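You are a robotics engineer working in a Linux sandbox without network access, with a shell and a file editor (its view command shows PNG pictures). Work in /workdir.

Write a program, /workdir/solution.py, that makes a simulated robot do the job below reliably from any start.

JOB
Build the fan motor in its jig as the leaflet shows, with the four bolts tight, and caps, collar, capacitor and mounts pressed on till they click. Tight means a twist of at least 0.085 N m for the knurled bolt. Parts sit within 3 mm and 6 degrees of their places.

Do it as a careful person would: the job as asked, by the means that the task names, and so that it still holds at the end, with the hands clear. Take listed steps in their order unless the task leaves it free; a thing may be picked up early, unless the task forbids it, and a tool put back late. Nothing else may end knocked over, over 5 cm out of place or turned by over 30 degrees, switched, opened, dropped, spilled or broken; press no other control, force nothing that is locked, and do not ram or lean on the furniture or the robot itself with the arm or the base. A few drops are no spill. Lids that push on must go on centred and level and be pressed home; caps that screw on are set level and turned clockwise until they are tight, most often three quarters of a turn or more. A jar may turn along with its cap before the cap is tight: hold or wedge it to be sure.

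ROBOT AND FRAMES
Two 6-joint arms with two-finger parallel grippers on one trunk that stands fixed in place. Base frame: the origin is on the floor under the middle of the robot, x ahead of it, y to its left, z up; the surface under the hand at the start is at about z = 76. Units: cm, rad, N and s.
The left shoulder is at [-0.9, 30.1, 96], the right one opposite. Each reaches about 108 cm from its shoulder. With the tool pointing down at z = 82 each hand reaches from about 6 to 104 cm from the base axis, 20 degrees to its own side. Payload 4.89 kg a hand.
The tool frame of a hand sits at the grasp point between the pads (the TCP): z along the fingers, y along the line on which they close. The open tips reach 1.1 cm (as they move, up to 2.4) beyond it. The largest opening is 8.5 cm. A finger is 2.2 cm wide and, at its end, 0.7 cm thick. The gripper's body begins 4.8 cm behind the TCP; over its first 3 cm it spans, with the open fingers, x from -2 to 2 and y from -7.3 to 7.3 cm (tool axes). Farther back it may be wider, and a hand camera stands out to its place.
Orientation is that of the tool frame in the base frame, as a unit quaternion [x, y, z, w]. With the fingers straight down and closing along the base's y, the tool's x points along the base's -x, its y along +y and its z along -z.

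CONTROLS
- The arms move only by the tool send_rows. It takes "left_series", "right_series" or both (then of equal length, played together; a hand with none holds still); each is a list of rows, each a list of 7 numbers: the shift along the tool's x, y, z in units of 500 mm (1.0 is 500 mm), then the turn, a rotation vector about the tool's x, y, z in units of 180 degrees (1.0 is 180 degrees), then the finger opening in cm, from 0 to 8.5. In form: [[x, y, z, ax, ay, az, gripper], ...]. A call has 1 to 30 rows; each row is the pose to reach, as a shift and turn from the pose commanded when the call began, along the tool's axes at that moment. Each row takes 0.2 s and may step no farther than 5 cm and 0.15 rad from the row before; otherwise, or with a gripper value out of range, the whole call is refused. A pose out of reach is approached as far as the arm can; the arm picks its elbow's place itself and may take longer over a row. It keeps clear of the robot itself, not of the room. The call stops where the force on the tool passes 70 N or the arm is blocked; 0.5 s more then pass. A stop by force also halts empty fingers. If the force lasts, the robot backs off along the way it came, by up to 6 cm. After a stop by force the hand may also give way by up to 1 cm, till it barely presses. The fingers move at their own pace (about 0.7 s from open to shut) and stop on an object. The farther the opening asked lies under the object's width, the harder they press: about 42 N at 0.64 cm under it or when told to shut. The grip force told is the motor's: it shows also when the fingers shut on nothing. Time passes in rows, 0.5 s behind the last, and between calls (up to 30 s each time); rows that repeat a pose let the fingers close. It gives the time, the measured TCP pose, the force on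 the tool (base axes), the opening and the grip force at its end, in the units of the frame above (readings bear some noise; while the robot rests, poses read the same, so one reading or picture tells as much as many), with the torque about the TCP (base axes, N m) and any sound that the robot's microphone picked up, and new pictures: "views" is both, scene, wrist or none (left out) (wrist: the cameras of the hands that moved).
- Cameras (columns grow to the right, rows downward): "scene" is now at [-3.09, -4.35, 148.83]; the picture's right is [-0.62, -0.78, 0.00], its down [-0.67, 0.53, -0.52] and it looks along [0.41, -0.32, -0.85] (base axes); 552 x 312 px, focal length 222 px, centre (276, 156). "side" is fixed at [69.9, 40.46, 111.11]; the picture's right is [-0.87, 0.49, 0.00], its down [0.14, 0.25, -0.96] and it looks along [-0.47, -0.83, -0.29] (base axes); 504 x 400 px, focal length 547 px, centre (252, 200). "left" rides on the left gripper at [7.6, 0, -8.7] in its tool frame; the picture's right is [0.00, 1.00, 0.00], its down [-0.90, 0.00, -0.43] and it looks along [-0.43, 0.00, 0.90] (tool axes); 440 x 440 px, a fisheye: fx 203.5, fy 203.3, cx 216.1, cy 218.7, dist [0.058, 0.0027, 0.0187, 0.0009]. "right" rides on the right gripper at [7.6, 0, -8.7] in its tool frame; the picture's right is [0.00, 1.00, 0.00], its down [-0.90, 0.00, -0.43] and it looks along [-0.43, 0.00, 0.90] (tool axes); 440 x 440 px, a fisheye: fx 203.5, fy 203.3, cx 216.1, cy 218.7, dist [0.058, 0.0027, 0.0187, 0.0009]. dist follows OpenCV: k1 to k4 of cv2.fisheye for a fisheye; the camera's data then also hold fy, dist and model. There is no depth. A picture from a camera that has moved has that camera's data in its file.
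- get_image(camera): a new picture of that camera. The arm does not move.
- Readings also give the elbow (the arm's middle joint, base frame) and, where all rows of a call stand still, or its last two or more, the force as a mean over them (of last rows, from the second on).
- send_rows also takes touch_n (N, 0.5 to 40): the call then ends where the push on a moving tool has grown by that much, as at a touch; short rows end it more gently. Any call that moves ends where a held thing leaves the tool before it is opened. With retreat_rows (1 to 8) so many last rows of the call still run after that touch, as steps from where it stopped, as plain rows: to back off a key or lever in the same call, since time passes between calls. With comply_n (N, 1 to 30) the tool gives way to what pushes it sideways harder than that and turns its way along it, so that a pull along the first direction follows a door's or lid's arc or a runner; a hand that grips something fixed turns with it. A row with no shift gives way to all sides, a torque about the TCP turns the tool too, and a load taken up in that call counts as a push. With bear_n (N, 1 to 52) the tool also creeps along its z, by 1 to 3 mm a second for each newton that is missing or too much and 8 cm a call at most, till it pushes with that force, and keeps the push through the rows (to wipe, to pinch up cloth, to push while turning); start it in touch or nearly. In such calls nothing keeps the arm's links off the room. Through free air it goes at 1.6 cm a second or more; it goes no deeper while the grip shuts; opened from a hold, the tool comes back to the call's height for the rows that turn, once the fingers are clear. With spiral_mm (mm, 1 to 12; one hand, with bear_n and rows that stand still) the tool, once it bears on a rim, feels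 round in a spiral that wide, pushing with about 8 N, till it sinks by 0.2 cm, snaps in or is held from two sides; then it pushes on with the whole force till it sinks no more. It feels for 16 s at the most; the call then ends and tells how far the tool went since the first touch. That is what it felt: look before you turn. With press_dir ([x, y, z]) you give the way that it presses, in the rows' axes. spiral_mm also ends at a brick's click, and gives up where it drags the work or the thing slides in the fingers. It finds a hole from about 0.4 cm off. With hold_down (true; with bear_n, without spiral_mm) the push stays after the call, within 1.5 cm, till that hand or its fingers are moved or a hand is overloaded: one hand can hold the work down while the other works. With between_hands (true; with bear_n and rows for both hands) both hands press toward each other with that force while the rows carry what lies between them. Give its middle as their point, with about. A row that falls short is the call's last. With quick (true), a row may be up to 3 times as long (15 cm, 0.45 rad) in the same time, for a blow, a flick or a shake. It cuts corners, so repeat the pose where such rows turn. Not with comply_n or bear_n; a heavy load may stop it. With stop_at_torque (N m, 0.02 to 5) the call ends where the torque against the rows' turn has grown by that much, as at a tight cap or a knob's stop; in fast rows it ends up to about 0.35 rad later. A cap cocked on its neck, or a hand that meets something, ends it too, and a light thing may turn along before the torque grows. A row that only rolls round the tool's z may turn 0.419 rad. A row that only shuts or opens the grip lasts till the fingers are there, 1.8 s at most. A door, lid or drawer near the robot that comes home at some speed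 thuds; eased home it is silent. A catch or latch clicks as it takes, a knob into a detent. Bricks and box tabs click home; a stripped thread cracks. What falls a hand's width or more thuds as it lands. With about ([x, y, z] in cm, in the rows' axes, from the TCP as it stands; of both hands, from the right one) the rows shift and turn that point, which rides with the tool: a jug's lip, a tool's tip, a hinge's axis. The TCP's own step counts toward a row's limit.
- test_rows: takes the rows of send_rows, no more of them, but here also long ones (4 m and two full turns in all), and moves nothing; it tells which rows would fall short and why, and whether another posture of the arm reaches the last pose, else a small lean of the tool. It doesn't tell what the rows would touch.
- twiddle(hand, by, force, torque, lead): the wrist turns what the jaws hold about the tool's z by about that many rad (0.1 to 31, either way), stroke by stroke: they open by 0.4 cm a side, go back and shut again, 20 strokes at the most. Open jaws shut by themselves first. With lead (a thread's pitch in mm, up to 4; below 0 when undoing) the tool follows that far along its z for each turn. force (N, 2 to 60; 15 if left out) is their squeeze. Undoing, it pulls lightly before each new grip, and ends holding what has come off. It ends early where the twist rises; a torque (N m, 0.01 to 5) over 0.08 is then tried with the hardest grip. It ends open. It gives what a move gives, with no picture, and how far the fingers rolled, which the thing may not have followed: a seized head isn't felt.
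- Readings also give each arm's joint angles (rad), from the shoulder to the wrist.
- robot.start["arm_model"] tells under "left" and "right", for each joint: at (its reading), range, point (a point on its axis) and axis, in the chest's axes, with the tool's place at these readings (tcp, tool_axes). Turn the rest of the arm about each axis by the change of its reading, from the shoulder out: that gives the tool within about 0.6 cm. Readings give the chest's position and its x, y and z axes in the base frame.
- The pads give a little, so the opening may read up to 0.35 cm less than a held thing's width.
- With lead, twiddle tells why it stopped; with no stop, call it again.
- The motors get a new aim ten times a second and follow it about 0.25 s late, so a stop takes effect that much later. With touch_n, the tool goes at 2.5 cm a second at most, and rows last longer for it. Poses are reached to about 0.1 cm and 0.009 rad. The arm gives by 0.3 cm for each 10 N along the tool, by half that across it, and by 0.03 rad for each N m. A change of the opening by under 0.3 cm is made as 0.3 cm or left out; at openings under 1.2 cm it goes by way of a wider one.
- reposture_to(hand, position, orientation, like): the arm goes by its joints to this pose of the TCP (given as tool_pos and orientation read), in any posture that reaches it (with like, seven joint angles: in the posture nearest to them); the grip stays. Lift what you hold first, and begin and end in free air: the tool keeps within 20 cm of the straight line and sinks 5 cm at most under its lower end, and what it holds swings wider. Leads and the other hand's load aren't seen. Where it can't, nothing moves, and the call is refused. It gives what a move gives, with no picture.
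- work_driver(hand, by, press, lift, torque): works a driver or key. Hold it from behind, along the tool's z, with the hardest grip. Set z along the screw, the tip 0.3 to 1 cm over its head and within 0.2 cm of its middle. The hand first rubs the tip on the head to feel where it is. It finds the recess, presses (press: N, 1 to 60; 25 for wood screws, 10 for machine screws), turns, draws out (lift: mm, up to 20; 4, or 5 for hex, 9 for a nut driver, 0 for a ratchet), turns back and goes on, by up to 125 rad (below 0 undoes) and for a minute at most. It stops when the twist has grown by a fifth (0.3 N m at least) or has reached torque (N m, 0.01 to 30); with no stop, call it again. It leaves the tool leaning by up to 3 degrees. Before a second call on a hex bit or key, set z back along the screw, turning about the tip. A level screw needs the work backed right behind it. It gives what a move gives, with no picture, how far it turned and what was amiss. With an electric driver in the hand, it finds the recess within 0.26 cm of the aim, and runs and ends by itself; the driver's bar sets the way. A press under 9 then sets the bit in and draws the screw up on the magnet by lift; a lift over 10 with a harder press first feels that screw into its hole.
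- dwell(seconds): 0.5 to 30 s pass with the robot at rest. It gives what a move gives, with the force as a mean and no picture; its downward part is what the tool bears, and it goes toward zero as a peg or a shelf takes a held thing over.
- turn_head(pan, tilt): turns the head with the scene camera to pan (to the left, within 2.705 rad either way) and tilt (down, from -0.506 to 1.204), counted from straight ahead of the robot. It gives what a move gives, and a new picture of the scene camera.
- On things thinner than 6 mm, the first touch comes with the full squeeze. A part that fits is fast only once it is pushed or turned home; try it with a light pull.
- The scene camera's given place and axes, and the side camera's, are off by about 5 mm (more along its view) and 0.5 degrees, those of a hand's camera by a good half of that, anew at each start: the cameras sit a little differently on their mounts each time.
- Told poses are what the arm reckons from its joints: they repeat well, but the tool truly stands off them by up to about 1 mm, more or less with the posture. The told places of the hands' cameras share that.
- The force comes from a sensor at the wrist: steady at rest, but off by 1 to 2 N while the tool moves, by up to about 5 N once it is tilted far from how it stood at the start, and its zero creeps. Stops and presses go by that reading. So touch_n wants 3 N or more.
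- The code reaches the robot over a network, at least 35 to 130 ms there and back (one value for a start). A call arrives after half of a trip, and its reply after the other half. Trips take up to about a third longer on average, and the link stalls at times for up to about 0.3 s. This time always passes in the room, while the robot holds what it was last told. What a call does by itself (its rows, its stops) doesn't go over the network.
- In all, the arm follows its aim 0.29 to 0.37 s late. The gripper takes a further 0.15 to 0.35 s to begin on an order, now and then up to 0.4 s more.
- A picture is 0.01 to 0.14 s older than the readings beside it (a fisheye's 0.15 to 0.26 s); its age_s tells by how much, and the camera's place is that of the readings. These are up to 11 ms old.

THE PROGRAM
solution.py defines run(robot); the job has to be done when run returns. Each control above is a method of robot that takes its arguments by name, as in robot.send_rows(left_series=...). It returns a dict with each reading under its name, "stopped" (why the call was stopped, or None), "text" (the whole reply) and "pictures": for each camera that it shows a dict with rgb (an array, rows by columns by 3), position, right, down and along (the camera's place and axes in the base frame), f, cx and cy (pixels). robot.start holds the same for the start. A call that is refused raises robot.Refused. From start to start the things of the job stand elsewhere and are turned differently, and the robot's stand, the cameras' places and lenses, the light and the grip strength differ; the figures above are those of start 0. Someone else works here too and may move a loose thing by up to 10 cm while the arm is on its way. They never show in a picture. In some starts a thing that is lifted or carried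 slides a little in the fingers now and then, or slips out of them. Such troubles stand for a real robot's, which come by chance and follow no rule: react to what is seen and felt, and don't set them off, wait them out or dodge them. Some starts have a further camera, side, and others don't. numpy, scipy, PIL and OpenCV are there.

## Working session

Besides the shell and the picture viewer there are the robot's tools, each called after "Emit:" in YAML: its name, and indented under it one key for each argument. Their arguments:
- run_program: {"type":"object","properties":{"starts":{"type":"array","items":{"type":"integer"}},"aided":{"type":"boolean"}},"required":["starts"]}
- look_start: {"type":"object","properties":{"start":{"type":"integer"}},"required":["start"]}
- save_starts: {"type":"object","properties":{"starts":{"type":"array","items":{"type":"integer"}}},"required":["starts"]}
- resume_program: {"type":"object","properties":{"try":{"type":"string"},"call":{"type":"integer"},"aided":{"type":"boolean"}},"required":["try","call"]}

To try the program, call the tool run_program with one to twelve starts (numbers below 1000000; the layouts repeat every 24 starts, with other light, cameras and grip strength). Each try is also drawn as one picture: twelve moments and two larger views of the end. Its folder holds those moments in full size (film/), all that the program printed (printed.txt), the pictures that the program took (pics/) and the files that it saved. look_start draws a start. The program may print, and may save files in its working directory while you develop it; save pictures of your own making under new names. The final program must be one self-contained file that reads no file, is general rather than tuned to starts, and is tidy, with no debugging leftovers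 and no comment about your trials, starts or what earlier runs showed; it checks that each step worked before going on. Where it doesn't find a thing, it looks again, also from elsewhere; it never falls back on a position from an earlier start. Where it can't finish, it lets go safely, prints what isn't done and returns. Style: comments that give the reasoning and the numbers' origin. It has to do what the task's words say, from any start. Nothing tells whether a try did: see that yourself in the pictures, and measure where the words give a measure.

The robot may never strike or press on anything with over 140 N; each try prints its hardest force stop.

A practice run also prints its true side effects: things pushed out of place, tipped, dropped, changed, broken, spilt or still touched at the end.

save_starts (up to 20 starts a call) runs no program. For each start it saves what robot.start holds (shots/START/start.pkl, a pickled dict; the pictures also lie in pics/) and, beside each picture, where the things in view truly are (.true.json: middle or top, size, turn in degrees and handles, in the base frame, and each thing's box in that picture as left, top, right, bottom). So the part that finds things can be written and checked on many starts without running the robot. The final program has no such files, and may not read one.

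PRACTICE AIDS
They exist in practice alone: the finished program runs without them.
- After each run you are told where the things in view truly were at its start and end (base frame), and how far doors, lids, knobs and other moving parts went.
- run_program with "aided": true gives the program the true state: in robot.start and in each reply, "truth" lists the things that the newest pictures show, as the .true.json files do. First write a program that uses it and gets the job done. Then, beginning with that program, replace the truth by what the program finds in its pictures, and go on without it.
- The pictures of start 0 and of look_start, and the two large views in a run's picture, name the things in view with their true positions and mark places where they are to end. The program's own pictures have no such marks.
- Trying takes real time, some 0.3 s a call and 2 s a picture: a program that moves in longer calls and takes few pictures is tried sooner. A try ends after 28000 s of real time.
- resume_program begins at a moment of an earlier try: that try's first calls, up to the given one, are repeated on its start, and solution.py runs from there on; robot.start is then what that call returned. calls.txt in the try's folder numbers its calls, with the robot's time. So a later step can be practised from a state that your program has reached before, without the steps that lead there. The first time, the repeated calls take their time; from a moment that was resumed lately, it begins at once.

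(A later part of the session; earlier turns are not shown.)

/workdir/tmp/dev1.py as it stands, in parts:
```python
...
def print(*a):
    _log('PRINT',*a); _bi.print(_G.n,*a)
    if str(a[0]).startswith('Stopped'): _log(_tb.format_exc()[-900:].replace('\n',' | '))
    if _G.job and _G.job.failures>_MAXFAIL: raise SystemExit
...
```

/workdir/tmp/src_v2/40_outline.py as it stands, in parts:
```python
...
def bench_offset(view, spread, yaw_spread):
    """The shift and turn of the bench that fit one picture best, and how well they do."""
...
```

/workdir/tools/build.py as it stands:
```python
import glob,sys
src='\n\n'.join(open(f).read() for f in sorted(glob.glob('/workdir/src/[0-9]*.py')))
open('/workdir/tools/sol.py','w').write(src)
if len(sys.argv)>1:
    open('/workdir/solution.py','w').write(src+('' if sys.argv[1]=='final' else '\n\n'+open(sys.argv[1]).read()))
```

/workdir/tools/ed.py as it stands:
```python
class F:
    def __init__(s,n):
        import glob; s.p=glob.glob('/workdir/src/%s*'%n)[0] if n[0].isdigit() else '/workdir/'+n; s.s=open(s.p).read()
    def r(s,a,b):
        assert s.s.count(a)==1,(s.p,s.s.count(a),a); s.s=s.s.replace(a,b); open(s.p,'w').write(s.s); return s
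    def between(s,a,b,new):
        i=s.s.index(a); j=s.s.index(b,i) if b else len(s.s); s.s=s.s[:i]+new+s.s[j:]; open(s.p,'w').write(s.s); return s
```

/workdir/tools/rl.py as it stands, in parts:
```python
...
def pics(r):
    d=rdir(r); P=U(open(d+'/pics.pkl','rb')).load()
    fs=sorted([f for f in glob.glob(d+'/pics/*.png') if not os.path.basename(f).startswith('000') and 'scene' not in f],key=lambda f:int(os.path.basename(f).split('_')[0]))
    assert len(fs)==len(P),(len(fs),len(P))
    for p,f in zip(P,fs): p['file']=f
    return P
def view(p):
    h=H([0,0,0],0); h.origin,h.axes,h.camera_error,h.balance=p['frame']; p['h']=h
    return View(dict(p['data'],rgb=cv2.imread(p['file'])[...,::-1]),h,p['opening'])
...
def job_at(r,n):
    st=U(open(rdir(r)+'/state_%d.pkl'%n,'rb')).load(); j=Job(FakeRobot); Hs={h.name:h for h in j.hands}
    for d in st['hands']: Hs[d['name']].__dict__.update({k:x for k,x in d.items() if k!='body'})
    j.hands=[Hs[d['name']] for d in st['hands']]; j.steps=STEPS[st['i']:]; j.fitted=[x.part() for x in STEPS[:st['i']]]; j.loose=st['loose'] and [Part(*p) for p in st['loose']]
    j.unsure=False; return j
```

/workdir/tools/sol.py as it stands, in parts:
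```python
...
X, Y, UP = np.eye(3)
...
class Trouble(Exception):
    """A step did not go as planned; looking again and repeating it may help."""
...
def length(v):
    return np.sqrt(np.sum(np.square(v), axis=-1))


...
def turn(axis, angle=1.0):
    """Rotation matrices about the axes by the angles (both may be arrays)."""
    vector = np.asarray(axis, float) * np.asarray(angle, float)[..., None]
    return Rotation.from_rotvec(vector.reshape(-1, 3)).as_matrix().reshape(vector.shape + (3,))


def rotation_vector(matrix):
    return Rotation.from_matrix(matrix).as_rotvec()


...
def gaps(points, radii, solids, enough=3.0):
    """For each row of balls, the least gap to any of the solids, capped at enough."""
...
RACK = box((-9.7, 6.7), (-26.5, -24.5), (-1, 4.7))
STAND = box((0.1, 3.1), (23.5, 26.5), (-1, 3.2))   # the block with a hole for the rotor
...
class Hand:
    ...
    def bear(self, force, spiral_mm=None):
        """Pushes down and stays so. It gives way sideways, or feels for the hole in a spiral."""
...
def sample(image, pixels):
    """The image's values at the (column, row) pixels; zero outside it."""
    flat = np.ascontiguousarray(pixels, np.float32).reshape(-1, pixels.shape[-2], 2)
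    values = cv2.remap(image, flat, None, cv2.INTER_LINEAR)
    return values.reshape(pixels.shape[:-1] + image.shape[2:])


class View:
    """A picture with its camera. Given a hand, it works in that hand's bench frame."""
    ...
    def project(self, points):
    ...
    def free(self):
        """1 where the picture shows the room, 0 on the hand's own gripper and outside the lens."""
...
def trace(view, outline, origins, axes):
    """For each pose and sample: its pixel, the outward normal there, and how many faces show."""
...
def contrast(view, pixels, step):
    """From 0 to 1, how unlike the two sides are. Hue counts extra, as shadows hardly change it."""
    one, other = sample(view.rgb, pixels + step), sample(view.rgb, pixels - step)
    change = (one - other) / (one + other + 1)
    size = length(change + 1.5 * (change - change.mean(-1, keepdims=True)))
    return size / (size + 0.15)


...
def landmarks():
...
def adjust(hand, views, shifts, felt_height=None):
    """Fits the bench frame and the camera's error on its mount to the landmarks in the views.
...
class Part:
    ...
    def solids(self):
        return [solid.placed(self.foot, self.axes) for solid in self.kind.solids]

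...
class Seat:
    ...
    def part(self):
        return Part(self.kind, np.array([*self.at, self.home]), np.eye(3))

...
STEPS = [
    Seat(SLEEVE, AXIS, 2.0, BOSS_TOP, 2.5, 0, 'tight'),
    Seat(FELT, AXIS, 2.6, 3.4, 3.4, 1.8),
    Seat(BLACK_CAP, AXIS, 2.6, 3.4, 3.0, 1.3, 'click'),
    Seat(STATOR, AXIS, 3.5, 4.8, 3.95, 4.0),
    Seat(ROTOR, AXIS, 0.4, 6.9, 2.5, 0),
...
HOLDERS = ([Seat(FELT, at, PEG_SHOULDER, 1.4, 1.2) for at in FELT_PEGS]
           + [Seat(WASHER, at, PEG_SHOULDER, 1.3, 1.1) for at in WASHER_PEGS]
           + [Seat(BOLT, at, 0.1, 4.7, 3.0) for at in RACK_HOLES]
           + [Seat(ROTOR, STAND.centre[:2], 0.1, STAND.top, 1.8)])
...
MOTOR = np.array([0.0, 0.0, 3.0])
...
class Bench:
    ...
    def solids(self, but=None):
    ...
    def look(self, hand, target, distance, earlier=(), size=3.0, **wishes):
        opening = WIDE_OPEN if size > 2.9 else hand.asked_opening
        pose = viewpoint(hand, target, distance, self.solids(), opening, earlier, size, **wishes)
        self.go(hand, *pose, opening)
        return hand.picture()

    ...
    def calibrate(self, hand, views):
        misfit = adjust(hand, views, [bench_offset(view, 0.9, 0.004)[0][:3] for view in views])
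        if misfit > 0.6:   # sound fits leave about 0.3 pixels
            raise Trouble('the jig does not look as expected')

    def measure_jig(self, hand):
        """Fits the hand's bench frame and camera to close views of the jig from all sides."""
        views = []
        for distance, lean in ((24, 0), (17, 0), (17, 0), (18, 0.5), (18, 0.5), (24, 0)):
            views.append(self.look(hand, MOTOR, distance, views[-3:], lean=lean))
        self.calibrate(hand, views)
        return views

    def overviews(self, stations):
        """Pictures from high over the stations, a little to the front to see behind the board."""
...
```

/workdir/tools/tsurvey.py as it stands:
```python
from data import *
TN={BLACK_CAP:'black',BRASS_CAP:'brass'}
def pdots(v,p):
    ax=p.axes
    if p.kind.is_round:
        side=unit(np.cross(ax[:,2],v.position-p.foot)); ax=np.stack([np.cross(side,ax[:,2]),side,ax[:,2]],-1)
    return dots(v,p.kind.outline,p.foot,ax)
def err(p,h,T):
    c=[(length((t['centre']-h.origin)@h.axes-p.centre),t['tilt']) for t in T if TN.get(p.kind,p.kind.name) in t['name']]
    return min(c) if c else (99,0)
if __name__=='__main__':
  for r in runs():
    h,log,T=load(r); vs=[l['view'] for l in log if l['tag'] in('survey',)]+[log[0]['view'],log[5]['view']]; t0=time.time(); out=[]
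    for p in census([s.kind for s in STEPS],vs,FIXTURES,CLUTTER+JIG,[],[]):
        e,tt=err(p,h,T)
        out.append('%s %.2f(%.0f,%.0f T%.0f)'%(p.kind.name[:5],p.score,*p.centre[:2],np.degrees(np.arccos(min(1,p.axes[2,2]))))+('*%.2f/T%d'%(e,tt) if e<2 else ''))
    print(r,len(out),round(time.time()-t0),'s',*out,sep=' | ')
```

```bash
cd /workdir && cat src/50_look.py; sed -n 1,140p src/45_parts.py
```

```text
# --------------------------------------------------------------------------------------------------
# Looking
# --------------------------------------------------------------------------------------------------

def attitudes(leans, spins=24):
    """Tool axes for all rolls, with the tool leaning by the angles to all sides."""
    rolled = turn(UP, np.arange(spins) * 2 * np.pi / spins) @ DOWNWARD
    return np.concatenate([turn(heading(side * np.pi / 4), lean) @ rolled
                           for lean in leans for side in range(8 if lean else 1)])


def effort(hand, positions, axes):
    """About how many seconds the hand needs to get to each pose."""
    position, now = hand.aimed_pose()
    swing = np.abs(hand.posture(positions, axes) - hand.posture(position, now))[:, 3:].max(1)
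    return 0.2 * np.maximum(length(positions - position) / 4, swing / 0.13)


def viewpoint(hand, target, distance, solids, opening, earlier, size, lean=0.0, side=None):
    """A pose that shows the target unhidden, from the side asked or unlike the earlier views."""
    axes = attitudes((0, 0.25, 0.5, 0.8))
    # The target is to appear a little above the picture's middle, clear of the fingertips.
    sights = axes @ unit(CAMERA_AXES[2] - 0.1 * CAMERA_AXES[1])
    cost = (np.abs(np.arccos(np.clip(-axes[:, 2, 2], -1, 1)) - lean)
            + 4 * np.maximum(sights[:, 2] + STEEP, 0))
    if side is not None:
        cost += 3 * length(sights + unit(side))
    for view in earlier:
        apart = np.arccos(np.clip(sights @ unit(target - view.position), -1, 1))
        cost += 4 * np.maximum(0.55 - apart, 0)
    rays = target - sights[:, None] * np.arange(size, distance, 0.7)[:, None]
    cost += 1.5 * np.maximum(0.6 * size - gaps(rays, 0.0, solids), 0)
    # A good angle from a little farther off is better than a poor one.
    farther = np.repeat((0, 3, 7, 12), len(axes))
    axes, sights, cost = (np.concatenate([values] * 4) for values in (axes, sights, cost))
    positions = target - (distance + farther)[:, None] * sights - axes @ CAMERA_PLACE
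    cost += 0.3 * farther + 0.06 * effort(hand, positions, axes)
    cost[~hand.reaches(positions, axes, spare=1.0)] = np.inf
    for chosen in np.array_split(np.argsort(cost)[:np.isfinite(cost).sum()], 32):
        # The fingers open only once they are there.
        for width in np.unique(np.linspace(min(hand.asked_opening, opening), opening, 3)):
            if len(chosen):
                gap = hand.clearance(positions[chosen], axes[chosen], width, solids)
                chosen = chosen[gap > 1.5]
        if len(chosen):
            return positions[chosen[0]], axes[chosen[0]]
    raise Trouble('no place to look from')


def rough_bench(views):
    """The bench frame to a centimetre or so, from the colours of board, bench top and floor."""
    steps = np.arange(-130, 131.0)
    # Green less blue, in logarithms: grey room, yellow bench top, wooden board.
    tones = np.array([0.05, 0.63, 0.31], np.float32)
    xs, ys = np.arange(-32, 23.0), np.arange(-31, 58.0)
    plan = grid(xs, ys, (TABLE_Z - 1,)).reshape(len(xs), len(ys), 3)
    region = (TABLE.distance(plan) < 0) * 1 + (BOARD.distance(plan) < 0)
    # The board counts most: the rest is partly covered.
    pattern = np.diag(np.float32([0.5, 1, 2]))[region]
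    plane = grid(steps + 60, steps, (ROUGH_BOARD_Z - 0.5,)).reshape(len(steps), len(steps), 3)
    votes = 0
    for view in views:
        pixels = view.project(plane)
        colour = sample(np.log(view.rgb), pixels)
        likeness = np.exp(-(((colour[..., 1] - colour[..., 2])[..., None] - tones) / 0.13) ** 2)
        votes += likeness * sample(view.free(), pixels)[..., None]
    votes -= votes.mean(-1, keepdims=True)
    found = []
    for yaw in np.radians(np.arange(-180, 180, 1.5)):
        cells = grid(steps, steps) @ turn(UP, yaw)[:2, :2].T + 130
        turned = sample(votes, cells[:, ::-1].reshape(len(steps), len(steps), 2))
        _, best, _, (column, row) = cv2.minMaxLoc(cv2.matchTemplate(turned, pattern, cv2.TM_CCORR))
        offset = np.array([steps[row] - xs[0], steps[column] - ys[0], 0])
        found.append((best / pattern.sum(), yaw, (60, 0, ROUGH_BOARD_Z) + turn(UP, yaw) @ offset))
    return max(found, key=lambda entry: entry[0])
# --------------------------------------------------------------------------------------------------
# The parts
# --------------------------------------------------------------------------------------------------

@dataclass(eq=False)
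class Kind:
    """A sort of part. Its frame has the origin in the middle of its foot and z along its axis."""
    name: str
    width: float
    height: float
    outline: np.ndarray
    patches: list            # (paint, samples), a sample being a place and a normal on the surface
    solids: list             # the heaviest first
    holds: list              # (width, from, to): the stretches of its side that the pads may take
    squeeze: float = 1.0     # the fingers are asked to shut this far under the width
    is_round: bool = True
    reversible: bool = False  # both ends look alike
    also_shows: tuple = ()   # further paints by which it may catch the eye


def patch(radius, z, facing=1):
    return rim(radius, z, facing)[:, [0, 3]]


def flank(radius, zs, angles=(-0.9, -0.45, 0, 0.45, 0.9)):
    """Surface samples on the side of a cylinder that faces the camera."""
    return np.array([(radius * out + z * UP, out) for out in heading(angles) for z in zs])


def ring(name, paint, radius, height, bore, recess=None, squeeze=1.0):
    """A plain ring, or a cap if its underside has a recess of that radius."""
    holes = [rim(bore, height, hole=True), rim(recess or bore, 0, -1, hole=True)]
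    if recess:
        holes.append(rim(bore, height - 0.2, -1, hole=True))
    middle = (radius + bore) / 2
    surface = [patch(middle, height), patch(middle, 0, -1),
               flank(radius, np.linspace(0.25, 0.75, int(2 * height) + 1) * height)]
    return Kind(name, 2 * radius, height, np.vstack([drum(radius, 0, height)] + holes),
                [(paint, np.vstack(surface))], [post(0, 0, radius, 0, height)],
                [(2 * radius, min(0, height - 0.45), height)], squeeze, reversible=not recess)


def plate(z, facing=1):
    """The square face, with its four bolt holes, that stator and front bracket share."""
    return np.vstack([square((-3.1, 3.1), (-3.1, 3.1), z, facing, 0.6)]
                     + [rim(0.28, z, facing, at, hole=True)[::2] for at in BOLT_HOLES])


SLEEVE = ring('sleeve bearing', 'bronze', 0.75, 1.4, 0.42)
FELT = ring('felt ring', 'cream', 1.25, 0.6, 0.79, squeeze=0.55)
BLACK_CAP = ring('black cap', 'black', 1.64, 1.05, 0.65, recess=1.35)
BRASS_CAP = ring('brass cap', 'brass', 1.64, 1.05, 0.65, recess=1.35)
SPACER = ring('nylon spacer', 'white', 0.75, 1.0, 0.42)
WASHER = ring('fibre washer', 'red', 0.95, 0.2, 0.42, squeeze=0.4)
COLLAR = ring('collar', 'green', 1.1, 0.9, 0.41)
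MOUNT = ring('rubber mount', 'black', 0.8, 1.2, 0.33, squeeze=0.6)
CAPACITOR = Kind(
    'capacitor', 2.4, 4.4, np.vstack([drum(1.2, 0, 4.4), rim(0.95, 4.4, hole=True)]),
    [('white', np.vstack([flank(1.2, (0.4, 1.6, 2.8, 4.0)), patch(0.6, 0, -1)])),
     ('black', patch(0.5, 4.4))], [post(0, 0, 1.2, 0, 4.4)], [(2.4, 0, 4.4)])
BOLT = Kind(
    'bolt', 1.36, 6.1, np.vstack([drum(0.68, 4.6, 6.1), drum(0.2, 0, 4.4, ends=())]),
    [('steel', np.vstack([patch(0.35, 6.1), patch(0.45, 4.6, -1)[::2],
                          flank(0.68, (4.75, 5.0, 5.7, 5.95), (-0.45, 0, 0.45)),
                          flank(0.2, np.arange(0.2, 4.5, 0.6), (0,))]))],
    [post(0, 0, 0.68, 4.6, 6.1), post(0, 0, 0.2, 0, 4.6)], [(1.36, 4.6, 6.1), (0.4, 0, 4.2)],
    also_shows=('white',))
BOLT_HEAD = replace(BOLT, outline=drum(0.68, 4.6, 6.1), patches=[('steel', patch(0.35, 6.1))])
ROTOR = Kind(
    'rotor', 3.4, 12.7,
    np.vstack([drum(1.7, 3.85, 5.85, ends=()), rim(1.58, 6.15), rim(1.58, 3.55, -1),
               drum(0.4, 0.1, 2.6, ends=(-1,)), drum(0.4, 6.6, 12.6, ends=(1,))]),
    [('steel', np.vstack([patch(1.1, 6.15), patch(1.1, 3.55, -1), flank(0.4, (8, 10, 12), (0,))])),
     ('black', flank(1.7, (4.4, 5.3)))],
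    [post(0, 0, 1.7, 3.55, 6.15), post(0, 0, 0.4, 0, 12.7)], [(0.8, 6.6, 12.3), (3.4, 3.85, 5.85)],
    also_shows=('black', 'white'))
STATOR = Kind(
    'stator', 6.2, 3.4,
    np.vstack([plate(2.7), rim(2.7, 3.2, hole=True), rim(1.87, 3.35, hole=True)]),
    [('copper', patch(2.3, 3.4)),
     ('steel', np.array([((*at, 2.7), UP) for corner in BOLT_HOLES / 2.45
                         for at in (corner * (2.85, 1.85), corner * (1.85, 2.85))]))],
    [box((-3.1, 3.1), (-3.1, 3.1), (0.7, 2.7)), post(0, 0, 2.75, 0, 3.4)], [(6.2, 0.7, 2.7)],
    is_round=False)
FRONT_BRACKET = Kind(
    'front bracket', 6.2, 3.1,
    np.vstack([plate(2.5), rim(1.64, 3.1), rim(0.8, 3.1, hole=True)]
              + [square(sorted((1.9 * x, 3.0 * x)), sorted((3.1 * y, 3.42 * y)), 2.4, spacing=0.3)
                 for x, y in grid((-1, 1), (-1, 1))]),
    [('steel', np.vstack([patch(2.6, 2.5), patch(1.25, 3.1)[::2],
                          [(at, UP) for at in grid((-2.7, -2.2, 2.2, 2.7), (-3.27, 3.27), 2.4)]]))],
    [box((-3.1, 3.1), (-3.1, 3.1), (2.1, 2.5)), post(0, 0, 1.65, 2.5, 3.1)]
    + [box((1.9 * x, 3.0 * x), (1.9 * y, 3.42 * y), (0, 2.5)) for x, y in grid((-1, 1), (-1, 1))],
    [(6.2, 1.4, 2.5)], is_round=False)

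LYING = turn(Y, np.pi / 2)   # the axes of a part on its side


@dataclass(eq=False)
class Part:
    kind: Kind
    foot: np.ndarray
    axes: np.ndarray
    score: float = 0.0       # how well the pictures bear this pose out

    @property
    def centre(self):
        return self.foot + self.axes[:, 2] * self.kind.height / 2

    @property
    def body(self):
        """The middle of its heaviest piece."""
        return self.foot + self.axes @ self.kind.solids[0].centre

    @property
    def upright(self):
        return self.axes[2, 2] > 0.9995

    @property
    def leaning(self):
        """Neither standing nor lying, so that only the pictures tell its tilt."""
        return 1e-6 < abs(self.axes[2, 2]) < 0.9995

    def solids(self):
        return [solid.placed(self.foot, self.axes) for solid in self.kind.solids]

    def turned(self, angle):
        """The part after a turn about the upright through its heaviest piece."""
        spin = turn(UP, angle)
        return Part(self.kind, self.body + spin @ (self.foot - self.body), spin @ self.axes)

    def distance(self, points):
        return np.min([solid.distance(points) for solid in self.solids()], 0)


def resemblance(kind, views, feet, axes, coarseness=0.0):
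    """How well each pose explains the views, from 0 to about 1.5.

    It adds the contrast along the edges and the paint on the faces, less that paint round about."""
    total = weight = 0.0
```

```bash
cd /workdir && tools/S 3 "039_start188" . 200; tools/S 4 "039_start188" . 200;  tools/S 7 "039_start188" . 200; cat > tmp/q2.py <<'E'
from rl import *
import sys
for r in sys.argv[1:]:
    P=pics(r); print(r)
    for p in P:
        if p['n']<44: continue
        v=view(p)
        o,s=bench_offset(v,0.9,0.03)
        if s>0.16: print(' ',p['n'],p['hand'][0],p['tag'][:8],o.round(3),round(s,2))
E
./py tmp/q2.py 039_start188
```

```text
== 039_start188
143 299  exam stator [ 5.94 31.85  0.73] T5 s1.11 
143 299  pick left c0.2 L5/0 op1.0 held [0.  0.  0.9] to [-0.9 14.   0. ] T0
149 310    w 6.19 40.2 miss [-0.04  0.    0.04]
152 319    touch True foot [-0.87 13.98  0.04] [-0.35  0.21 -4.5 ] 6.19
159 331  exam stator [-0.82 13.98  1.7 ] T0 s1.17 
159 331  pick left c0.0 L0/0 op1.0 held [0.  0.  0.4] to [0.  0.  3.5] T0
165 342    w 6.19 39.2 miss [0.04 0.   0.02]
168 349    touch True foot [0.09 0.03 4.19] [-0.07 -0.07 -5.  ] 6.19
169 352    bear (10, 0) [ 0.11 -0.07  4.54] [-0.59  1.02  3.76] 6.19
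171 354    touch True foot [ 0.11 -0.01  4.16] [ 0.07 -0.64 -2.5 ] 6.19
172 360     send_rows {'bear_n': 10, 'spiral_mm': 3} the left tool went since the first touch: [-0.24, 0.17, -0.65] stopped in row 8 (left hand): it sank and bears again, or is held from two sides; th
172 360    bear (10, 3) [0.04 0.33 3.9 ] [-1.47  1.67  1.86] 6.19
174 363    touch True foot [0.07 0.37 3.52] [-0.35  0.07 -5.2 ] 6.19
178 371    touch True tips [-0.02 -0.01  6.9 ] [-0.5  -0.49  0.8 ] 4.03
== 039_start188
184 378  exam rotor [10.07 14.78  5.15] T0 s0.95 
184 378  pick left c0.0 L0/0 op1.0 held [0.   0.   9.79] to [0.  0.  0.4] T0
190 390    w 0.77 43.9 miss [-0.04  0.   -0.01]
193 404    touch True foot [-0.01 -0.05  1.78] [-0.36 -0.92  0.4 ] 0.77
197 411    touch True tips [ 0.02  0.   13.08] [-0.64 -0.35  1.  ] 0.0
== 039_start188
245 529  exam front bracket [  8.52 -16.46   1.19] T15 s0.97 
245 529  pick left c2.5 L41/38 op1.0 held [1.49 0.   0.95] to [-13.9  24.    0. ] T0
255 557    w 6.19 40.1 miss [-0.04  0.    0.02]
258 572    touch True foot [-13.82  23.99   0.27] [ 0.    1.27 -1.1 ] 6.19
265 583  exam front bracket [-13.8   23.95   1.55] T0 s0.95 
265 583  pick left c0.0 L0/0 op1.0 held [0.   0.   1.35] to [0.  0.  5.7] T0
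271 593    w 6.16 37.6 miss [0.01 0.   0.02]
275 612    touch True foot [0.02 0.04 6.51] [-0.71  0.14  0.6 ] 6.19
276 615    bear (10, 0) [-0.01 -0.05  7.36] [-1.03  0.09  5.99] 6.19
278 617    touch True foot [ 0.01 -0.06  6.02] [-0.57  0.14  0.2 ] 6.19
279 634     send_rows {'bear_n': 10, 'spiral_mm': 3} the left tool went since the first touch: [-0.15, -0.1, -0.23]
279 634    bear (10, 3) [-0.2  0.   7.1] [-0.43 -0.66  6.87] 6.16
281 636    touch True foot [-0.18  0.01  5.77] [-0.07 -1.06  0.8 ] 6.16
285 646    touch True tips [-0.    0.    8.84] [-0.99  0.    1.5 ] 2.03
039_start188
  44 r capacito [-0.308 -0.257 -0.668 -0.008] 0.31
  47 r capacito [ 0.027  0.152 -0.553 -0.009] 0.29
  49 r capacito [ 0.232  0.211 -0.283 -0.008] 0.28
  51 r capacito [ 0.329 -0.204 -0.367 -0.011] 0.26
  53 r capacito [-0.303 -0.287 -0.647 -0.007] 0.33
  81 l felt rin [ 0.046  0.    -0.031 -0.   ] 0.23
  84 l felt rin [ 0.087  0.042 -0.031  0.003] 0.21
  102 l black ca [-0.163  0.382  0.272  0.003] 0.17
  159 l stator [ 0.078  0.061 -0.046  0.003] 0.2
  184 l rotor [ 0.151 -0.112 -0.316 -0.002] 0.19
  186 l rotor [ 0.087 -0.115 -0.032 -0.002] 0.2
```

```bash
cd /workdir && sed -n 140,290p src/45_parts.py; cat tools/tsurvey.py | head -30
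```

```text
    total = weight = 0.0
    for view in views:
        if kind.is_round:
            side = unit(np.cross(axes[..., 2], view.position - feet))
            axes = np.stack([np.cross(side, axes[..., 2]), side, axes[..., 2]], -1)
        pixels, normals, faces = trace(view, kind.outline, feet, axes)
        seen = (faces > 0) * sample(view.free(), pixels)
        edges = np.sum(seen * contrast(view, pixels, (0.8 + 1.2 * coarseness) * normals), 1)
        border, outside = seen * (faces == 1), pixels + 2.5 * normals
        spill = np.sum(border * sample(view.likeness(kind.patches[0][0]), outside), 1)
        painted = area = 0.0
        for paint, surface in kind.patches:
            offsets, outward = (surface[:, i] @ axes.transpose(0, 2, 1) for i in (0, 1))
            places = feet[:, None] + offsets
            facing = np.sum(unit(view.position - places) * outward, -1)
            spots = view.project(places)
            shown = np.maximum(facing - 0.1, 0) * sample(view.free(), spots)
            painted += np.sum(shown * sample(view.likeness(paint), spots), 1)
            area += shown.sum(1)
        share = seen.sum(1) / np.maximum((faces > 0).sum(1), 1)
        total += share * (edges / (seen.sum(1) + 1)
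                          + 0.7 * (painted / (area + 0.3) - spill / (border.sum(1) + 1)))
        weight += share
    return total / np.maximum(weight, 0.5 * len(views))


def unsupported(kind, feet, axes, solids):
    """How far each pose clearly sinks into the solids, or hovers over them."""
    corners = np.vstack([solid.corners() for solid in kind.solids])
    gap = gaps(feet[:, None] + corners @ axes.transpose(0, 2, 1), 0.0, solids, 1.0)
    return np.clip(np.abs(gap) - 0.05 - 0.03 * kind.width, 0, 0.5)


def refine(part, views, shift, spin=0.0, tilt=0.0, supports=(), count=300):
    """The best pose near the part's. If it may tilt, it has to touch each group of supports."""
    kind = part.kind
    shown = BOLT_HEAD if kind is BOLT and part.upright else kind   # the rest is in a hole

    def poses(trials):
        axes = turn(UP, trials[:, 5]) @ turn(trials[:, 3:] * [1, 1, 0]) @ part.axes
        return part.body + trials[:, :3] - axes @ kind.solids[0].centre, axes

    def score(trials, coarseness):
        feet, axes = poses(trials)
        return (resemblance(shown, views, feet, axes, coarseness)
                - 0.3 * sum(unsupported(kind, feet, axes, solids) for solids in supports))

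    spread = np.array([shift, shift, shift * (tilt > 0), tilt, tilt, spin])
    trials = np.vstack([np.zeros(6), RANDOM.uniform(-1, 1, (count, 6)) * spread])
    best, found = climb(score, trials, np.minimum(0.3 * spread, 0.3), 12 if tilt else 7)
    feet, axes = poses(best[None])
    return Part(kind, feet[0], axes[0], found)


def resting(kind, place, axes):
    """The part with its body over the place and its lowest point at the place's height."""
    foot = place - axes @ kind.solids[0].centre
    lowest = min(solid.placed(foot, axes).corners()[:, 2].min() for solid in kind.solids)
    return Part(kind, foot + (place[2] - lowest) * UP, axes)


def locate(kind, views, place, solids, reach=0.8):
    """The pose near the place that explains the views best: standing, lying or leaning."""
    def best_of(parts):
        return max(parts, key=lambda part: part.score)

    # The clutter's boxes are too generous to tell where a part can rest.
    solids = [solid for solid in solids if solid is SOCKET or solid not in CLUTTER]
    size = max(kind.width, kind.height)
    around = grid((-1, 0, 1), (-1, 0, 1), (0,))
    found, levels = [], np.unique(ground(place + (reach + 0.3) * around, solids))
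    for at in grid(*place[:2], levels):
        if not kind.is_round:   # a square's outline fits nearly as well after a quarter turn
            part = refine(resting(kind, at, np.eye(3)), views, reach, np.pi / 2, count=900)
            found += [part, refine(part.turned(np.pi / 2), views, 0.1, 0.05, count=20)]
            continue
        part = refine(resting(kind, at, LYING), views, reach + 0.1 * kind.height, np.pi,
                      count=int(300 + 200 * kind.height))
        for angle in (0, np.pi)[:2 - kind.reversible]:   # and a lying part's after a half turn
            found.append(refine(part.turned(angle), views, 0.1 * size, 0.15, count=int(40 * size)))
        if kind is not BOLT:
            found.append(refine(resting(kind, at, np.eye(3)), views, reach, count=150))
        if kind is not ROTOR and not kind.reversible:   # after a fall it may stand on its head
            found.append(refine(resting(kind, at, DOWNWARD), views, reach, count=150))
    for part in found:   # of two poses that fit alike, the plainer one is likelier
        part.score -= (0.025 * (1 - part.axes[2, 2])
                       + 0.5 * unsupported(kind, part.foot[None], part.axes[None], solids)[0])
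    best = best_of(found)
    spread = best.centre + (0.6 * size + 0.3) * np.vstack([unit(around), around / 2])
    levels = ground(spread, solids)
    if np.ptp(levels) > 0:   # it may stand on the lowest of them and lean on something higher
        floor = [solid for solid in solids if solid.top < levels.min() + 0.01]
        supports = floor, [solid for solid in solids if solid not in floor]
        tries = [refine(best, views, 0.3, 0.1, 0.3, supports)]
        if kind.is_round and kind.height < 2 * kind.width:
            upright = Part(kind, best.centre + (0.2 - kind.height / 2) * UP, np.eye(3))
            tries.append(refine(upright, views, reach, 0, 1.0, supports, count=2000))
        leaning = best_of(tries)
        # The more freedom a fit has, the better it has to be, above all for a slight tilt.
        off = length(np.cross(leaning.axes[:, 2], best.axes[:, 2])) * size
        leaning.score -= 0.04 + 0.07 * max(1 - off, 0)
        if leaning.score > best.score and off > 0.3:
            best = leaning
    return best


def sightings(kind, paint, views, solids, shunned, count):
    """The places where a blot of the paint and of the kind's size stands out, the best first."""
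    step = 0.25
    xs, ys = np.arange(-21, 32, step), np.arange(-40, 48, step)
    plan = grid(xs, ys, (0,)).reshape(len(xs), len(ys), 3)
    taken = ground(plan, shunned) > TABLE_Z
    plan[..., 2] = ground(plan, solids)
    best = np.zeros(taken.shape)
    for height in {0.8 * min(kind.height, 7.7), 0.8 * min(kind.width, kind.height)}:
        total, weight = 0.0, 0.3
        for view in views:
            pixels = view.project(plan + height * UP)
            sight = unit(view.position - plan - height * UP)
            # A line of sight that goes on past the bench's edge meets the grey floor.
            beyond = plan[..., 0] - sight[..., 0] / sight[..., 2] * height < -20.5
            trust = sample(view.free(), pixels) * sight[..., 2] ** 4 * np.where(beyond, 0.3, 1)
            total += trust * sample(view.likeness(paint), pixels)
            weight += trust
        inner, outer = (cv2.GaussianBlur(total / weight, None, share * kind.width / step)
                        for share in (0.3, 0.7))
        best = np.maximum(best, np.where(taken, 0, inner - outer))
    peaks = (best == cv2.dilate(best, np.ones((9, 9)))) & (best > max(0.2 * best.max(), 0.01))
    return plan[peaks][np.argsort(-best[peaks])[:count]]


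STEEP = 0.7   # a flatter line of sight than 45 degrees has clutter and the grey room behind a part


def visibility(view, place, solids, margin=0.1):
    """1 if the view shows the place well; less from the side, or past a solid or the gripper."""
    ray = np.linspace(place, view.position, 60)[4:]
    hidden = gaps(ray[None], 0.0, solids)[0] < margin
    shown = sample(view.free(), view.project(place + grid((-1, 1), (-1, 1), (0,)))).mean()
    slope = np.clip(unit(view.position - place)[2] / STEEP, 0.1, 1)
    return (shown * slope) ** 2 * (0.3 if hidden else 1)


def clear_views(views, place, solids, count=3):
    """The views that show the place largest, and unhidden."""
    merits = np.array([visibility(view, place, solids) / length(view.position - place)
                       for view in views])
    return [views[i] for i in np.argsort(-merits)[:count] if merits[i] >= 0.5 * merits.max()]
from data import *
TN={BLACK_CAP:'black',BRASS_CAP:'brass'}
def pdots(v,p):
    ax=p.axes
    if p.kind.is_round:
        side=unit(np.cross(ax[:,2],v.position-p.foot)); ax=np.stack([np.cross(side,ax[:,2]),side,ax[:,2]],-1)
    return dots(v,p.kind.outline,p.foot,ax)
def err(p,h,T):
    c=[(length((t['centre']-h.origin)@h.axes-p.centre),t['tilt']) for t in T if TN.get(p.kind,p.kind.name) in t['name']]
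    return min(c) if c else (99,0)
if __name__=='__main__':
  for r in runs():
    h,log,T=load(r); vs=[l['view'] for l in log if l['tag'] in('survey',)]+[log[0]['view'],log[5]['view']]; t0=time.time(); out=[]
    for p in census([s.kind for s in STEPS],vs,FIXTURES,CLUTTER+JIG,[],[]):
        e,tt=err(p,h,T)
        out.append('%s %.2f(%.0f,%.0f T%.0f)'%(p.kind.name[:5],p.score,*p.centre[:2],np.degrees(np.arccos(min(1,p.axes[2,2]))))+('*%.2f/T%d'%(e,tt) if e<2 else ''))
    print(r,len(out),round(time.time()-t0),'s',*out,sep=' | ')
```

```bash
cd /workdir && rm -rf tmp/src_v3 && cp -r src tmp/src_v3 && cat > tmp/e1.py <<'E'
from ed import F
f=F('40')
f.between('def adjust(',None,'''def adjust(hand, views, offsets, fixed=(), covering=()):
    """Fits the camera's error on its mount (values 0 to 5), the bench's origin (6 to 8) and its yaw
    to the landmarks in the views, but for the fixed values and the marks that parts cover.

    It starts from the bench's offset in each view. Returns whether the fit is sound."""
    marks = landmarks()
    values = told = np.r_[hand.camera_error, hand.origin, rotation_vector(hand.axes)[2]]
    hiding = [RACK, STAND] + [solid for part in covering for solid in part.solids()]
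    shown = [marks[gaps(np.linspace(marks[:, 0], view.position, 60, axis=1), 0.0, hiding) > 0.1]
             for view in views]

    def misfit(values, matches):
        hand.camera_error, hand.origin, hand.axes = values[:6], values[6:9], turn(UP, values[9])
        errors = []
        for view, (places, pixels, normals) in zip(views, matches):
            view.mount(hand.camera_error, hand.origin, hand.axes)
            errors.append(np.sum((view.project(places) - pixels) * normals, 1))
        return np.concatenate(errors)

    def residuals(values, matches, scale):
        errors = misfit(values, matches)
        mount = values[:6] / np.repeat((0.15, 0.002), 3)   # it is off by 3 mm and 0.3 degrees
        return np.r_[errors / (1 + (errors / scale) ** 2) ** 0.4, mount,
                     1e5 * (values - told)[list(fixed)]]

    for reach in (3.0, 2.5, 2.0, 1.5, 1.5):
        steps, matches = np.linspace(-reach, reach, 41), []
        for view, offset, marks in zip(views, offsets, shown):
            pose = offset[None, :3], turn(UP, offset[3:])
            [pixels], [normals], [faces] = trace(view, marks, *pose)
            probes = pixels[:, None] + steps[:, None] * normals[:, None]
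            strength = contrast(view, probes, normals[:, None])
            peak = strength.argmax(1)
            good = ((faces > 0) & (sample(view.free(), probes).min(1) > 0.99)
                    & (strength.max(1) > 0.3) & (np.abs(steps[peak]) < reach))
            matches.append((marks[good, 0], probes[good, peak[good]], normals[good]))
        values = least_squares(residuals, values, args=(matches, reach / 3), x_scale='jac').x
        errors, offsets = misfit(values, matches), np.zeros((len(views), 4))
    return np.median(np.abs(errors)) < 0.6   # sound fits leave about 0.3 pixels
''')
f=F('70')
f.between('    def calibrate(','    def overviews(','''    def calibrate(self, hand, views):
        if not adjust(hand, views, [bench_offset(view, 0.9, 0.004)[0] for view in views]):
            raise Trouble('the jig does not look as expected')

    def views_of_jig(self, hand):
        """Close views from all sides, so that the errors of a fit to them cancel."""
        views = []
        for distance, lean in ((24, 0), (17, 0), (17, 0), (18, 0.5), (18, 0.5), (24, 0)):
            views.append(self.look(hand, MOTOR, distance, views[-3:], lean=lean))
        return views

    def follow_board(self):
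        """The board lies loose, so a rub or a bump may have shifted it. The frames go with it."""
        self.jolted = False
        gauge = copy.copy(self.hands[0])
        views = self.views_of_jig(self.hands[0])
        offset = np.median([bench_offset(view, 1.5, 0.04)[0] for view in views], 0)
        sound = adjust(gauge, views, [offset] * len(views), [*range(6), 8],
                       self.fitted + [seat.part() for seat in HOLDERS + self.steps[:1]])
        shift, spin = gauge.origin - self.hands[0].origin, gauge.axes @ self.hands[0].axes.T
        if sound and length(shift) > 0.1:   # a fit with the jig covered is off by up to half that
            print(f'The board has shifted by {length(shift):.1f} cm.')
            for hand in self.hands:
                hand.origin, hand.axes = hand.origin + shift, spin @ hand.axes

''')
f.r('''        self.refuted = []''','''        self.jolted = False        # whether the board may have shifted since it was measured
        self.refuted = []''')
f=F('80')
f.r('''        views = self.measure_jig(main)
''','''        views = self.views_of_jig(main)
        self.calibrate(main, views)
''')
f.r('''        adjust(main, views, np.zeros((len(views), 3)), main.origin[2] + excess)
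''','''        main.origin = main.origin + excess * UP
        adjust(main, views, np.zeros((len(views), 4)), fixed=[8])
''')
f.r("self.measure_jig(helper)","self.calibrate(helper, self.views_of_jig(helper))")
f.r('''                hand.bear(10, spiral_mm=(0, 3, 4, 4)[attempt])
''','''                self.jolted |= attempt > 0
                hand.bear(10, spiral_mm=(0, 3, 4, 4)[attempt])
''')
f.r('''            try:
                if short is None:
''','''            try:
                if self.jolted:
                    self.follow_board()
                if short is None:
''')
f.r('''                if self.failures % 3 == 0 and short is None:
                    self.unsure = True
''','''                if self.failures % 3 == 0:   # time to doubt what was taken for known
                    self.jolted, self.unsure = True, self.unsure or short is None
''')
F('10').r('import functools\n','import copy\nimport functools\n')
E
./py tmp/e1.py && python3 tools/build.py && grep -n "measure_jig\|adjust(" tools/*.py | grep -v sol.py | head; cat > tmp/q3.py <<'E'
from rl import *
import sys,copy
# bare-jig views with marks hidden as by a built motor: bias of the re-fit
for d in sorted(glob.glob('/workdir/runs/03[89]_start*')):
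    r=os.path.basename(d); P=pics(r)
    n0=min(int(f.split('_')[-1][:-4]) for f in glob.glob(d+'/state_*.pkl'))
    j=job_at(r,n0); h=j.hands[0]
    mine=[p for p in P if p['n']<=n0 and p['hand']==h.name][-6:]
    views=[View(dict(p['data'],rgb=cv2.imread(p['file'])[...,::-1]),h,p['opening']) for p in mine]
    out=[]
    for k in (4,16):
        g=copy.copy(h); t0=time.process_time()
        for v in views: v.mount(h.camera_error,h.origin,h.axes)
        off=np.median([bench_offset(v,1.5,0.04)[0] for v in views],0) if k==4 else off
        ok=adjust(g,views,[off]*6,[*range(6),8],[s.part() for s in STEPS[:k]+HOLDERS])
        out.append('%s %s %.4f %.0fs'%(ok,((g.origin-h.origin)@h.axes).round(3),rotation_vector(g.axes@h.axes.T)[2],time.process_time()-t0))
    print(r,off.round(3),*out,sep=' | ',flush=True)
E
./py tmp/q3.py
```

```text
tools/data.py:13:    e=adjust(h,vs,[b[:3] for b,_ in r]); z0=h.origin[2]; e0=h.camera_error.copy()
tools/data.py:14:    e=adjust(h,vs,np.zeros((len(vs),3)),77.2)
038_start170 | [-0.005  0.003 -0.005 -0.   ] | True [-0.002  0.002 -0.   ] 0.0002 1s | True [-0.004  0.005 -0.   ] 0.0004 0s
038_start172 | [ 0.004 -0.004 -0.022 -0.001] | True [ 0.001 -0.004 -0.   ] 0.0006 1s | True [ 0.    -0.007 -0.   ] 0.0006 0s
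038_start173 | [-0.001 -0.003  0.012 -0.   ] | True [-0.003  0.007  0.   ] 0.0002 1s | True [-0.007  0.002 -0.   ] 0.0002 0s
038_start174 | [-0.004 -0.015  0.023 -0.001] | True [-0.004  0.003  0.   ] -0.0005 1s | True [-0.008 -0.    -0.   ] -0.0006 0s
038_start176 | [ 0.005 -0.001 -0.002  0.001] | True [-0.007  0.001 -0.   ] 0.0003 1s | True [-0.009  0.    -0.   ] -0.0000 0s
038_start177 | [-0.002  0.004  0.012 -0.001] | True [-0.015 -0.003  0.   ] -0.0000 1s | True [-0.019  0.004  0.   ] 0.0002 0s
038_start178 | [0.001 0.005 0.009 0.001] | True [-0.001 -0.002  0.   ] 0.0007 1s | True [-0.004 -0.001  0.   ] 0.0008 0s
038_start181 | [ 0.002 -0.007  0.003  0.001] | True [-0.013  0.006 -0.   ] -0.0001 1s | True [-0.012  0.012 -0.   ] 0.0003 0s
038_start183 | [ 0.001 -0.007  0.018 -0.   ] | True [-0.007  0.002 -0.   ] -0.0002 1s | True [-0.01   0.004 -0.   ] -0.0005 0s
038_start186 | [ 0.003 -0.006  0.02   0.001] | True [-0.011  0.002 -0.   ] 0.0001 1s | True [-0.016  0.004 -0.   ] -0.0001 0s
038_start188 | [ 0.007 -0.001 -0.    -0.001] | True [ 0.001 -0.002 -0.   ] 0.0006 1s | True [ 0.007 -0.003 -0.   ] 0.0008 0s
038_start191 | [-0.003  0.     0.029  0.002] | True [-0.006  0.001  0.   ] 0.0008 1s | True [-0.004  0.009  0.   ] 0.0008 0s
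039_start172 | [-0.009 -0.024  0.002 -0.   ] | True [-0.001 -0.001 -0.   ] 0.0003 1s | True [-0.     0.001 -0.   ] 0.0000 0s
039_start188 | [-0.003  0.016 -0.008 -0.   ] | True [ 0.008 -0.006 -0.   ] -0.0001 1s | True [ 0.011  0.004 -0.   ] 0.0004 0s
039_start192 | [-0.001  0.01  -0.012 -0.   ] | True [-0.001 -0.004 -0.   ] 0.0001 1s | True [-0.006 -0.    -0.   ] 0.0001 0s
039_start193 | [-0.007 -0.017 -0.028  0.   ] | True [-0.006 -0.005 -0.   ] 0.0011 1s | True [-0.008 -0.001 -0.   ] 0.0009 0s
039_start195 | [-0.005 -0.008  0.014 -0.001] | True [-0.013 -0.01   0.   ] 0.0002 1s | True [-0.019 -0.011 -0.   ] 0.0005 0s
039_start199 | [-0.01  -0.005 -0.027 -0.001] | True [-0.008  0.008  0.   ] -0.0001 1s | True [-0.007  0.007  0.   ] -0.0001 0s
039_start203 | [ 0.006 -0.01   0.028  0.001] | True [-0.019 -0.006 -0.   ] 0.0009 1s | True [-0.025 -0.006 -0.   ] 0.0010 0s
039_start204 | [-0.006 -0.004  0.015 -0.   ] | True [-0.     0.018  0.   ] 0.0001 1s | True [ 0.001  0.021 -0.   ] 0.0002 0s
039_start206 | [-0.012 -0.007 -0.026  0.   ] | True [-0.006  0.004 -0.   ] 0.0006 1s | True [-0.007  0.003 -0.   ] 0.0005 0s
039_start208 | [-0.004 -0.004  0.004  0.   ] | True [-0.003 -0.006  0.   ] 0.0006 1s | True [-0.006  0.001  0.   ] 0.0005 0s
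039_start209 | [ 0.002  0.011 -0.007  0.002] | True [ 0.003  0.005 -0.   ] 0.0005 1s | True [-0.     0.004 -0.   ] 0.0004 0s
039_start211 | [ 0.003 -0.006  0.008  0.   ] | True [-0.013 -0.009 -0.   ] 0.0002 1s | True [-0.016 -0.009 -0.   ] 0.0003 0s
```

```bash
cd /workdir && cat > tmp/q4.py <<'E'
from rl import *
import sys,copy,itertools
for d in sorted(glob.glob('/workdir/runs/03[89]_start*')):
    r=os.path.basename(d); P=pics(r)
    ns=sorted(int(f.split('_')[-1][:-4]) for f in glob.glob(d+'/state_*.pkl'))
    j=job_at(r,ns[0]); h=j.hands[0]
    mk=lambda p: View(dict(p['data'],rgb=cv2.imread(p['file'])[...,::-1]),h,p['opening'])
    # first calibration anew
    mine=[p for p in P if p['n']<=ns[0] and p['hand']==h.name][-6:]
    g=copy.copy(h); g.origin,g.axes,g.camera_error,_=mine[0]['frame']
    vs=[View(dict(p['data'],rgb=cv2.imread(p['file'])[...,::-1]),g,p['opening']) for p in mine]
    j.calibrate(g,vs); g.origin=np.r_[g.origin[:2],h.origin[2]]; ok=adjust(g,vs,np.zeros((6,4)),fixed=[8])
    out=['%s %s %.4f'%(ok,(g.origin-h.origin).round(3),rotation_vector(g.axes@h.axes.T)[2])]
    for tag,grp in itertools.groupby([p for p in P if p['n']>ns[0]],key=lambda p:p['tag']):
        grp=[p for p in grp if p['hand']==h.name][:7]
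        if tag!='survey' or len(grp)<5: continue
        k=sum(n<=grp[0]['n'] for n in ns)
        views=[mk(p) for p in grp]; g=copy.copy(h)
        off=np.median([bench_offset(v,1.5,0.04)[0] for v in views],0)
        ok=adjust(g,views,[off]*len(views),[*range(6),8],[s.part() for s in STEPS[:k]+HOLDERS])
        out.append('k%d %s %s %.3f'%(k-1,str(ok)[0],((g.origin-h.origin)@h.axes)[:2].round(2),rotation_vector(g.axes@h.axes.T)[2]))
    print(r,*out,sep=' | ',flush=True)
E
./py tmp/q4.py
```

```text
038_start170 | True [ 0. -0. -0.] 0.0000 | k3 T [-0.02  0.  ] -0.001 | k7 T [-0.01  0.03] -0.001
038_start172 | True [-0.    -0.001 -0.   ] 0.0000 | k3 T [0.   0.02] 0.001 | k5 F [-1.22  1.77] -0.015 | k5 F [-0.4  -0.86] 0.014 | k5 T [-1.22 -0.22] 0.017
038_start173 | True [-0.001 -0.001 -0.   ] -0.0001 | k1 T [-0. -0.] 0.002 | k1 T [-0.    0.01] 0.001
038_start174 | True [-0. -0.  0.] 0.0001
038_start176 | True [-0.     0.001  0.   ] -0.0000 | k15 T [ 0.03 -0.03] 0.001
038_start177 | True [ 0.001  0.    -0.   ] -0.0001 | k0 T [-0.02  0.03] 0.000 | k5 T [ 0.01 -0.  ] -0.000
038_start178 | True [-0.     0.001 -0.   ] 0.0001
038_start181 | True [ 0.001  0.    -0.   ] -0.0001 | k3 T [-0.   -0.02] 0.002
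038_start183 | True [-0.  0.  0.] -0.0001 | k2 T [-0.    0.02] 0.000
038_start186 | True [-0.  0.  0.] 0.0001 | k8 T [-0.03 -0.01] 0.002
038_start188 | True [ 0.001  0.001 -0.   ] 0.0002
038_start191 | True [ 0.001 -0.001  0.   ] -0.0000 | k4 T [-0.    0.02] 0.001 | k4 T [-0.02 -0.  ] 0.000 | k5 T [-0.02  0.04] 0.001 | k5 T [-0.    0.01] 0.002
039_start172 | True [ 0. -0. -0.] -0.0001 | k5 T [-0.01  0.39] 0.014 | k5 T [-0.02  0.38] 0.013
039_start188 | True [-0.  0. -0.] 0.0000
039_start192 | True [ 0.001 -0.    -0.   ] -0.0000
039_start193 | True [ 0. -0. -0.] -0.0001 | k7 T [-0.   -0.02] -0.001 | k16 T [ 0.01 -0.03] -0.001 | k16 T [ 0.01 -0.03] -0.001
039_start195 | True [ 0.001 -0.     0.   ] -0.0001
039_start199 | True [ 0.003 -0.002 -0.   ] -0.0000 | k9 T [0.01 0.  ] 0.000 | k9 T [ 0.01 -0.01] 0.001 | k9 T [ 0.   -0.03] 0.001 | k9 T [-0.01 -0.02] -0.000 | k9 T [-0.01 -0.01] 0.000 | k9 T [0.01 0.  ] 0.000 | k9 T [ 0.   -0.01] -0.001 | k10 T [ 0.02 -0.01] -0.000
039_start203 | True [ 0.     0.001 -0.   ] -0.0000 | k16 T [-0.02 -0.05] 0.001
039_start204 | True [-0. -0.  0.] -0.0001
039_start206 | True [-0.001  0.    -0.   ] 0.0000 | k2 T [-0.03  0.  ] 0.001
039_start208 | True [-0. -0. -0.] 0.0001 | k5 T [ 0.   -0.01] 0.001 | k5 T [0.01 0.  ] 0.001 | k8 T [-0.   -0.01] 0.001 | k12 T [-0.01 -0.02] 0.000
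039_start209 | True [ 0.001  0.001 -0.   ] 0.0001 | k5 T [ 0.02 -0.02] 0.002
039_start211 | True [ 0.001 -0.001  0.   ] -0.0001
```

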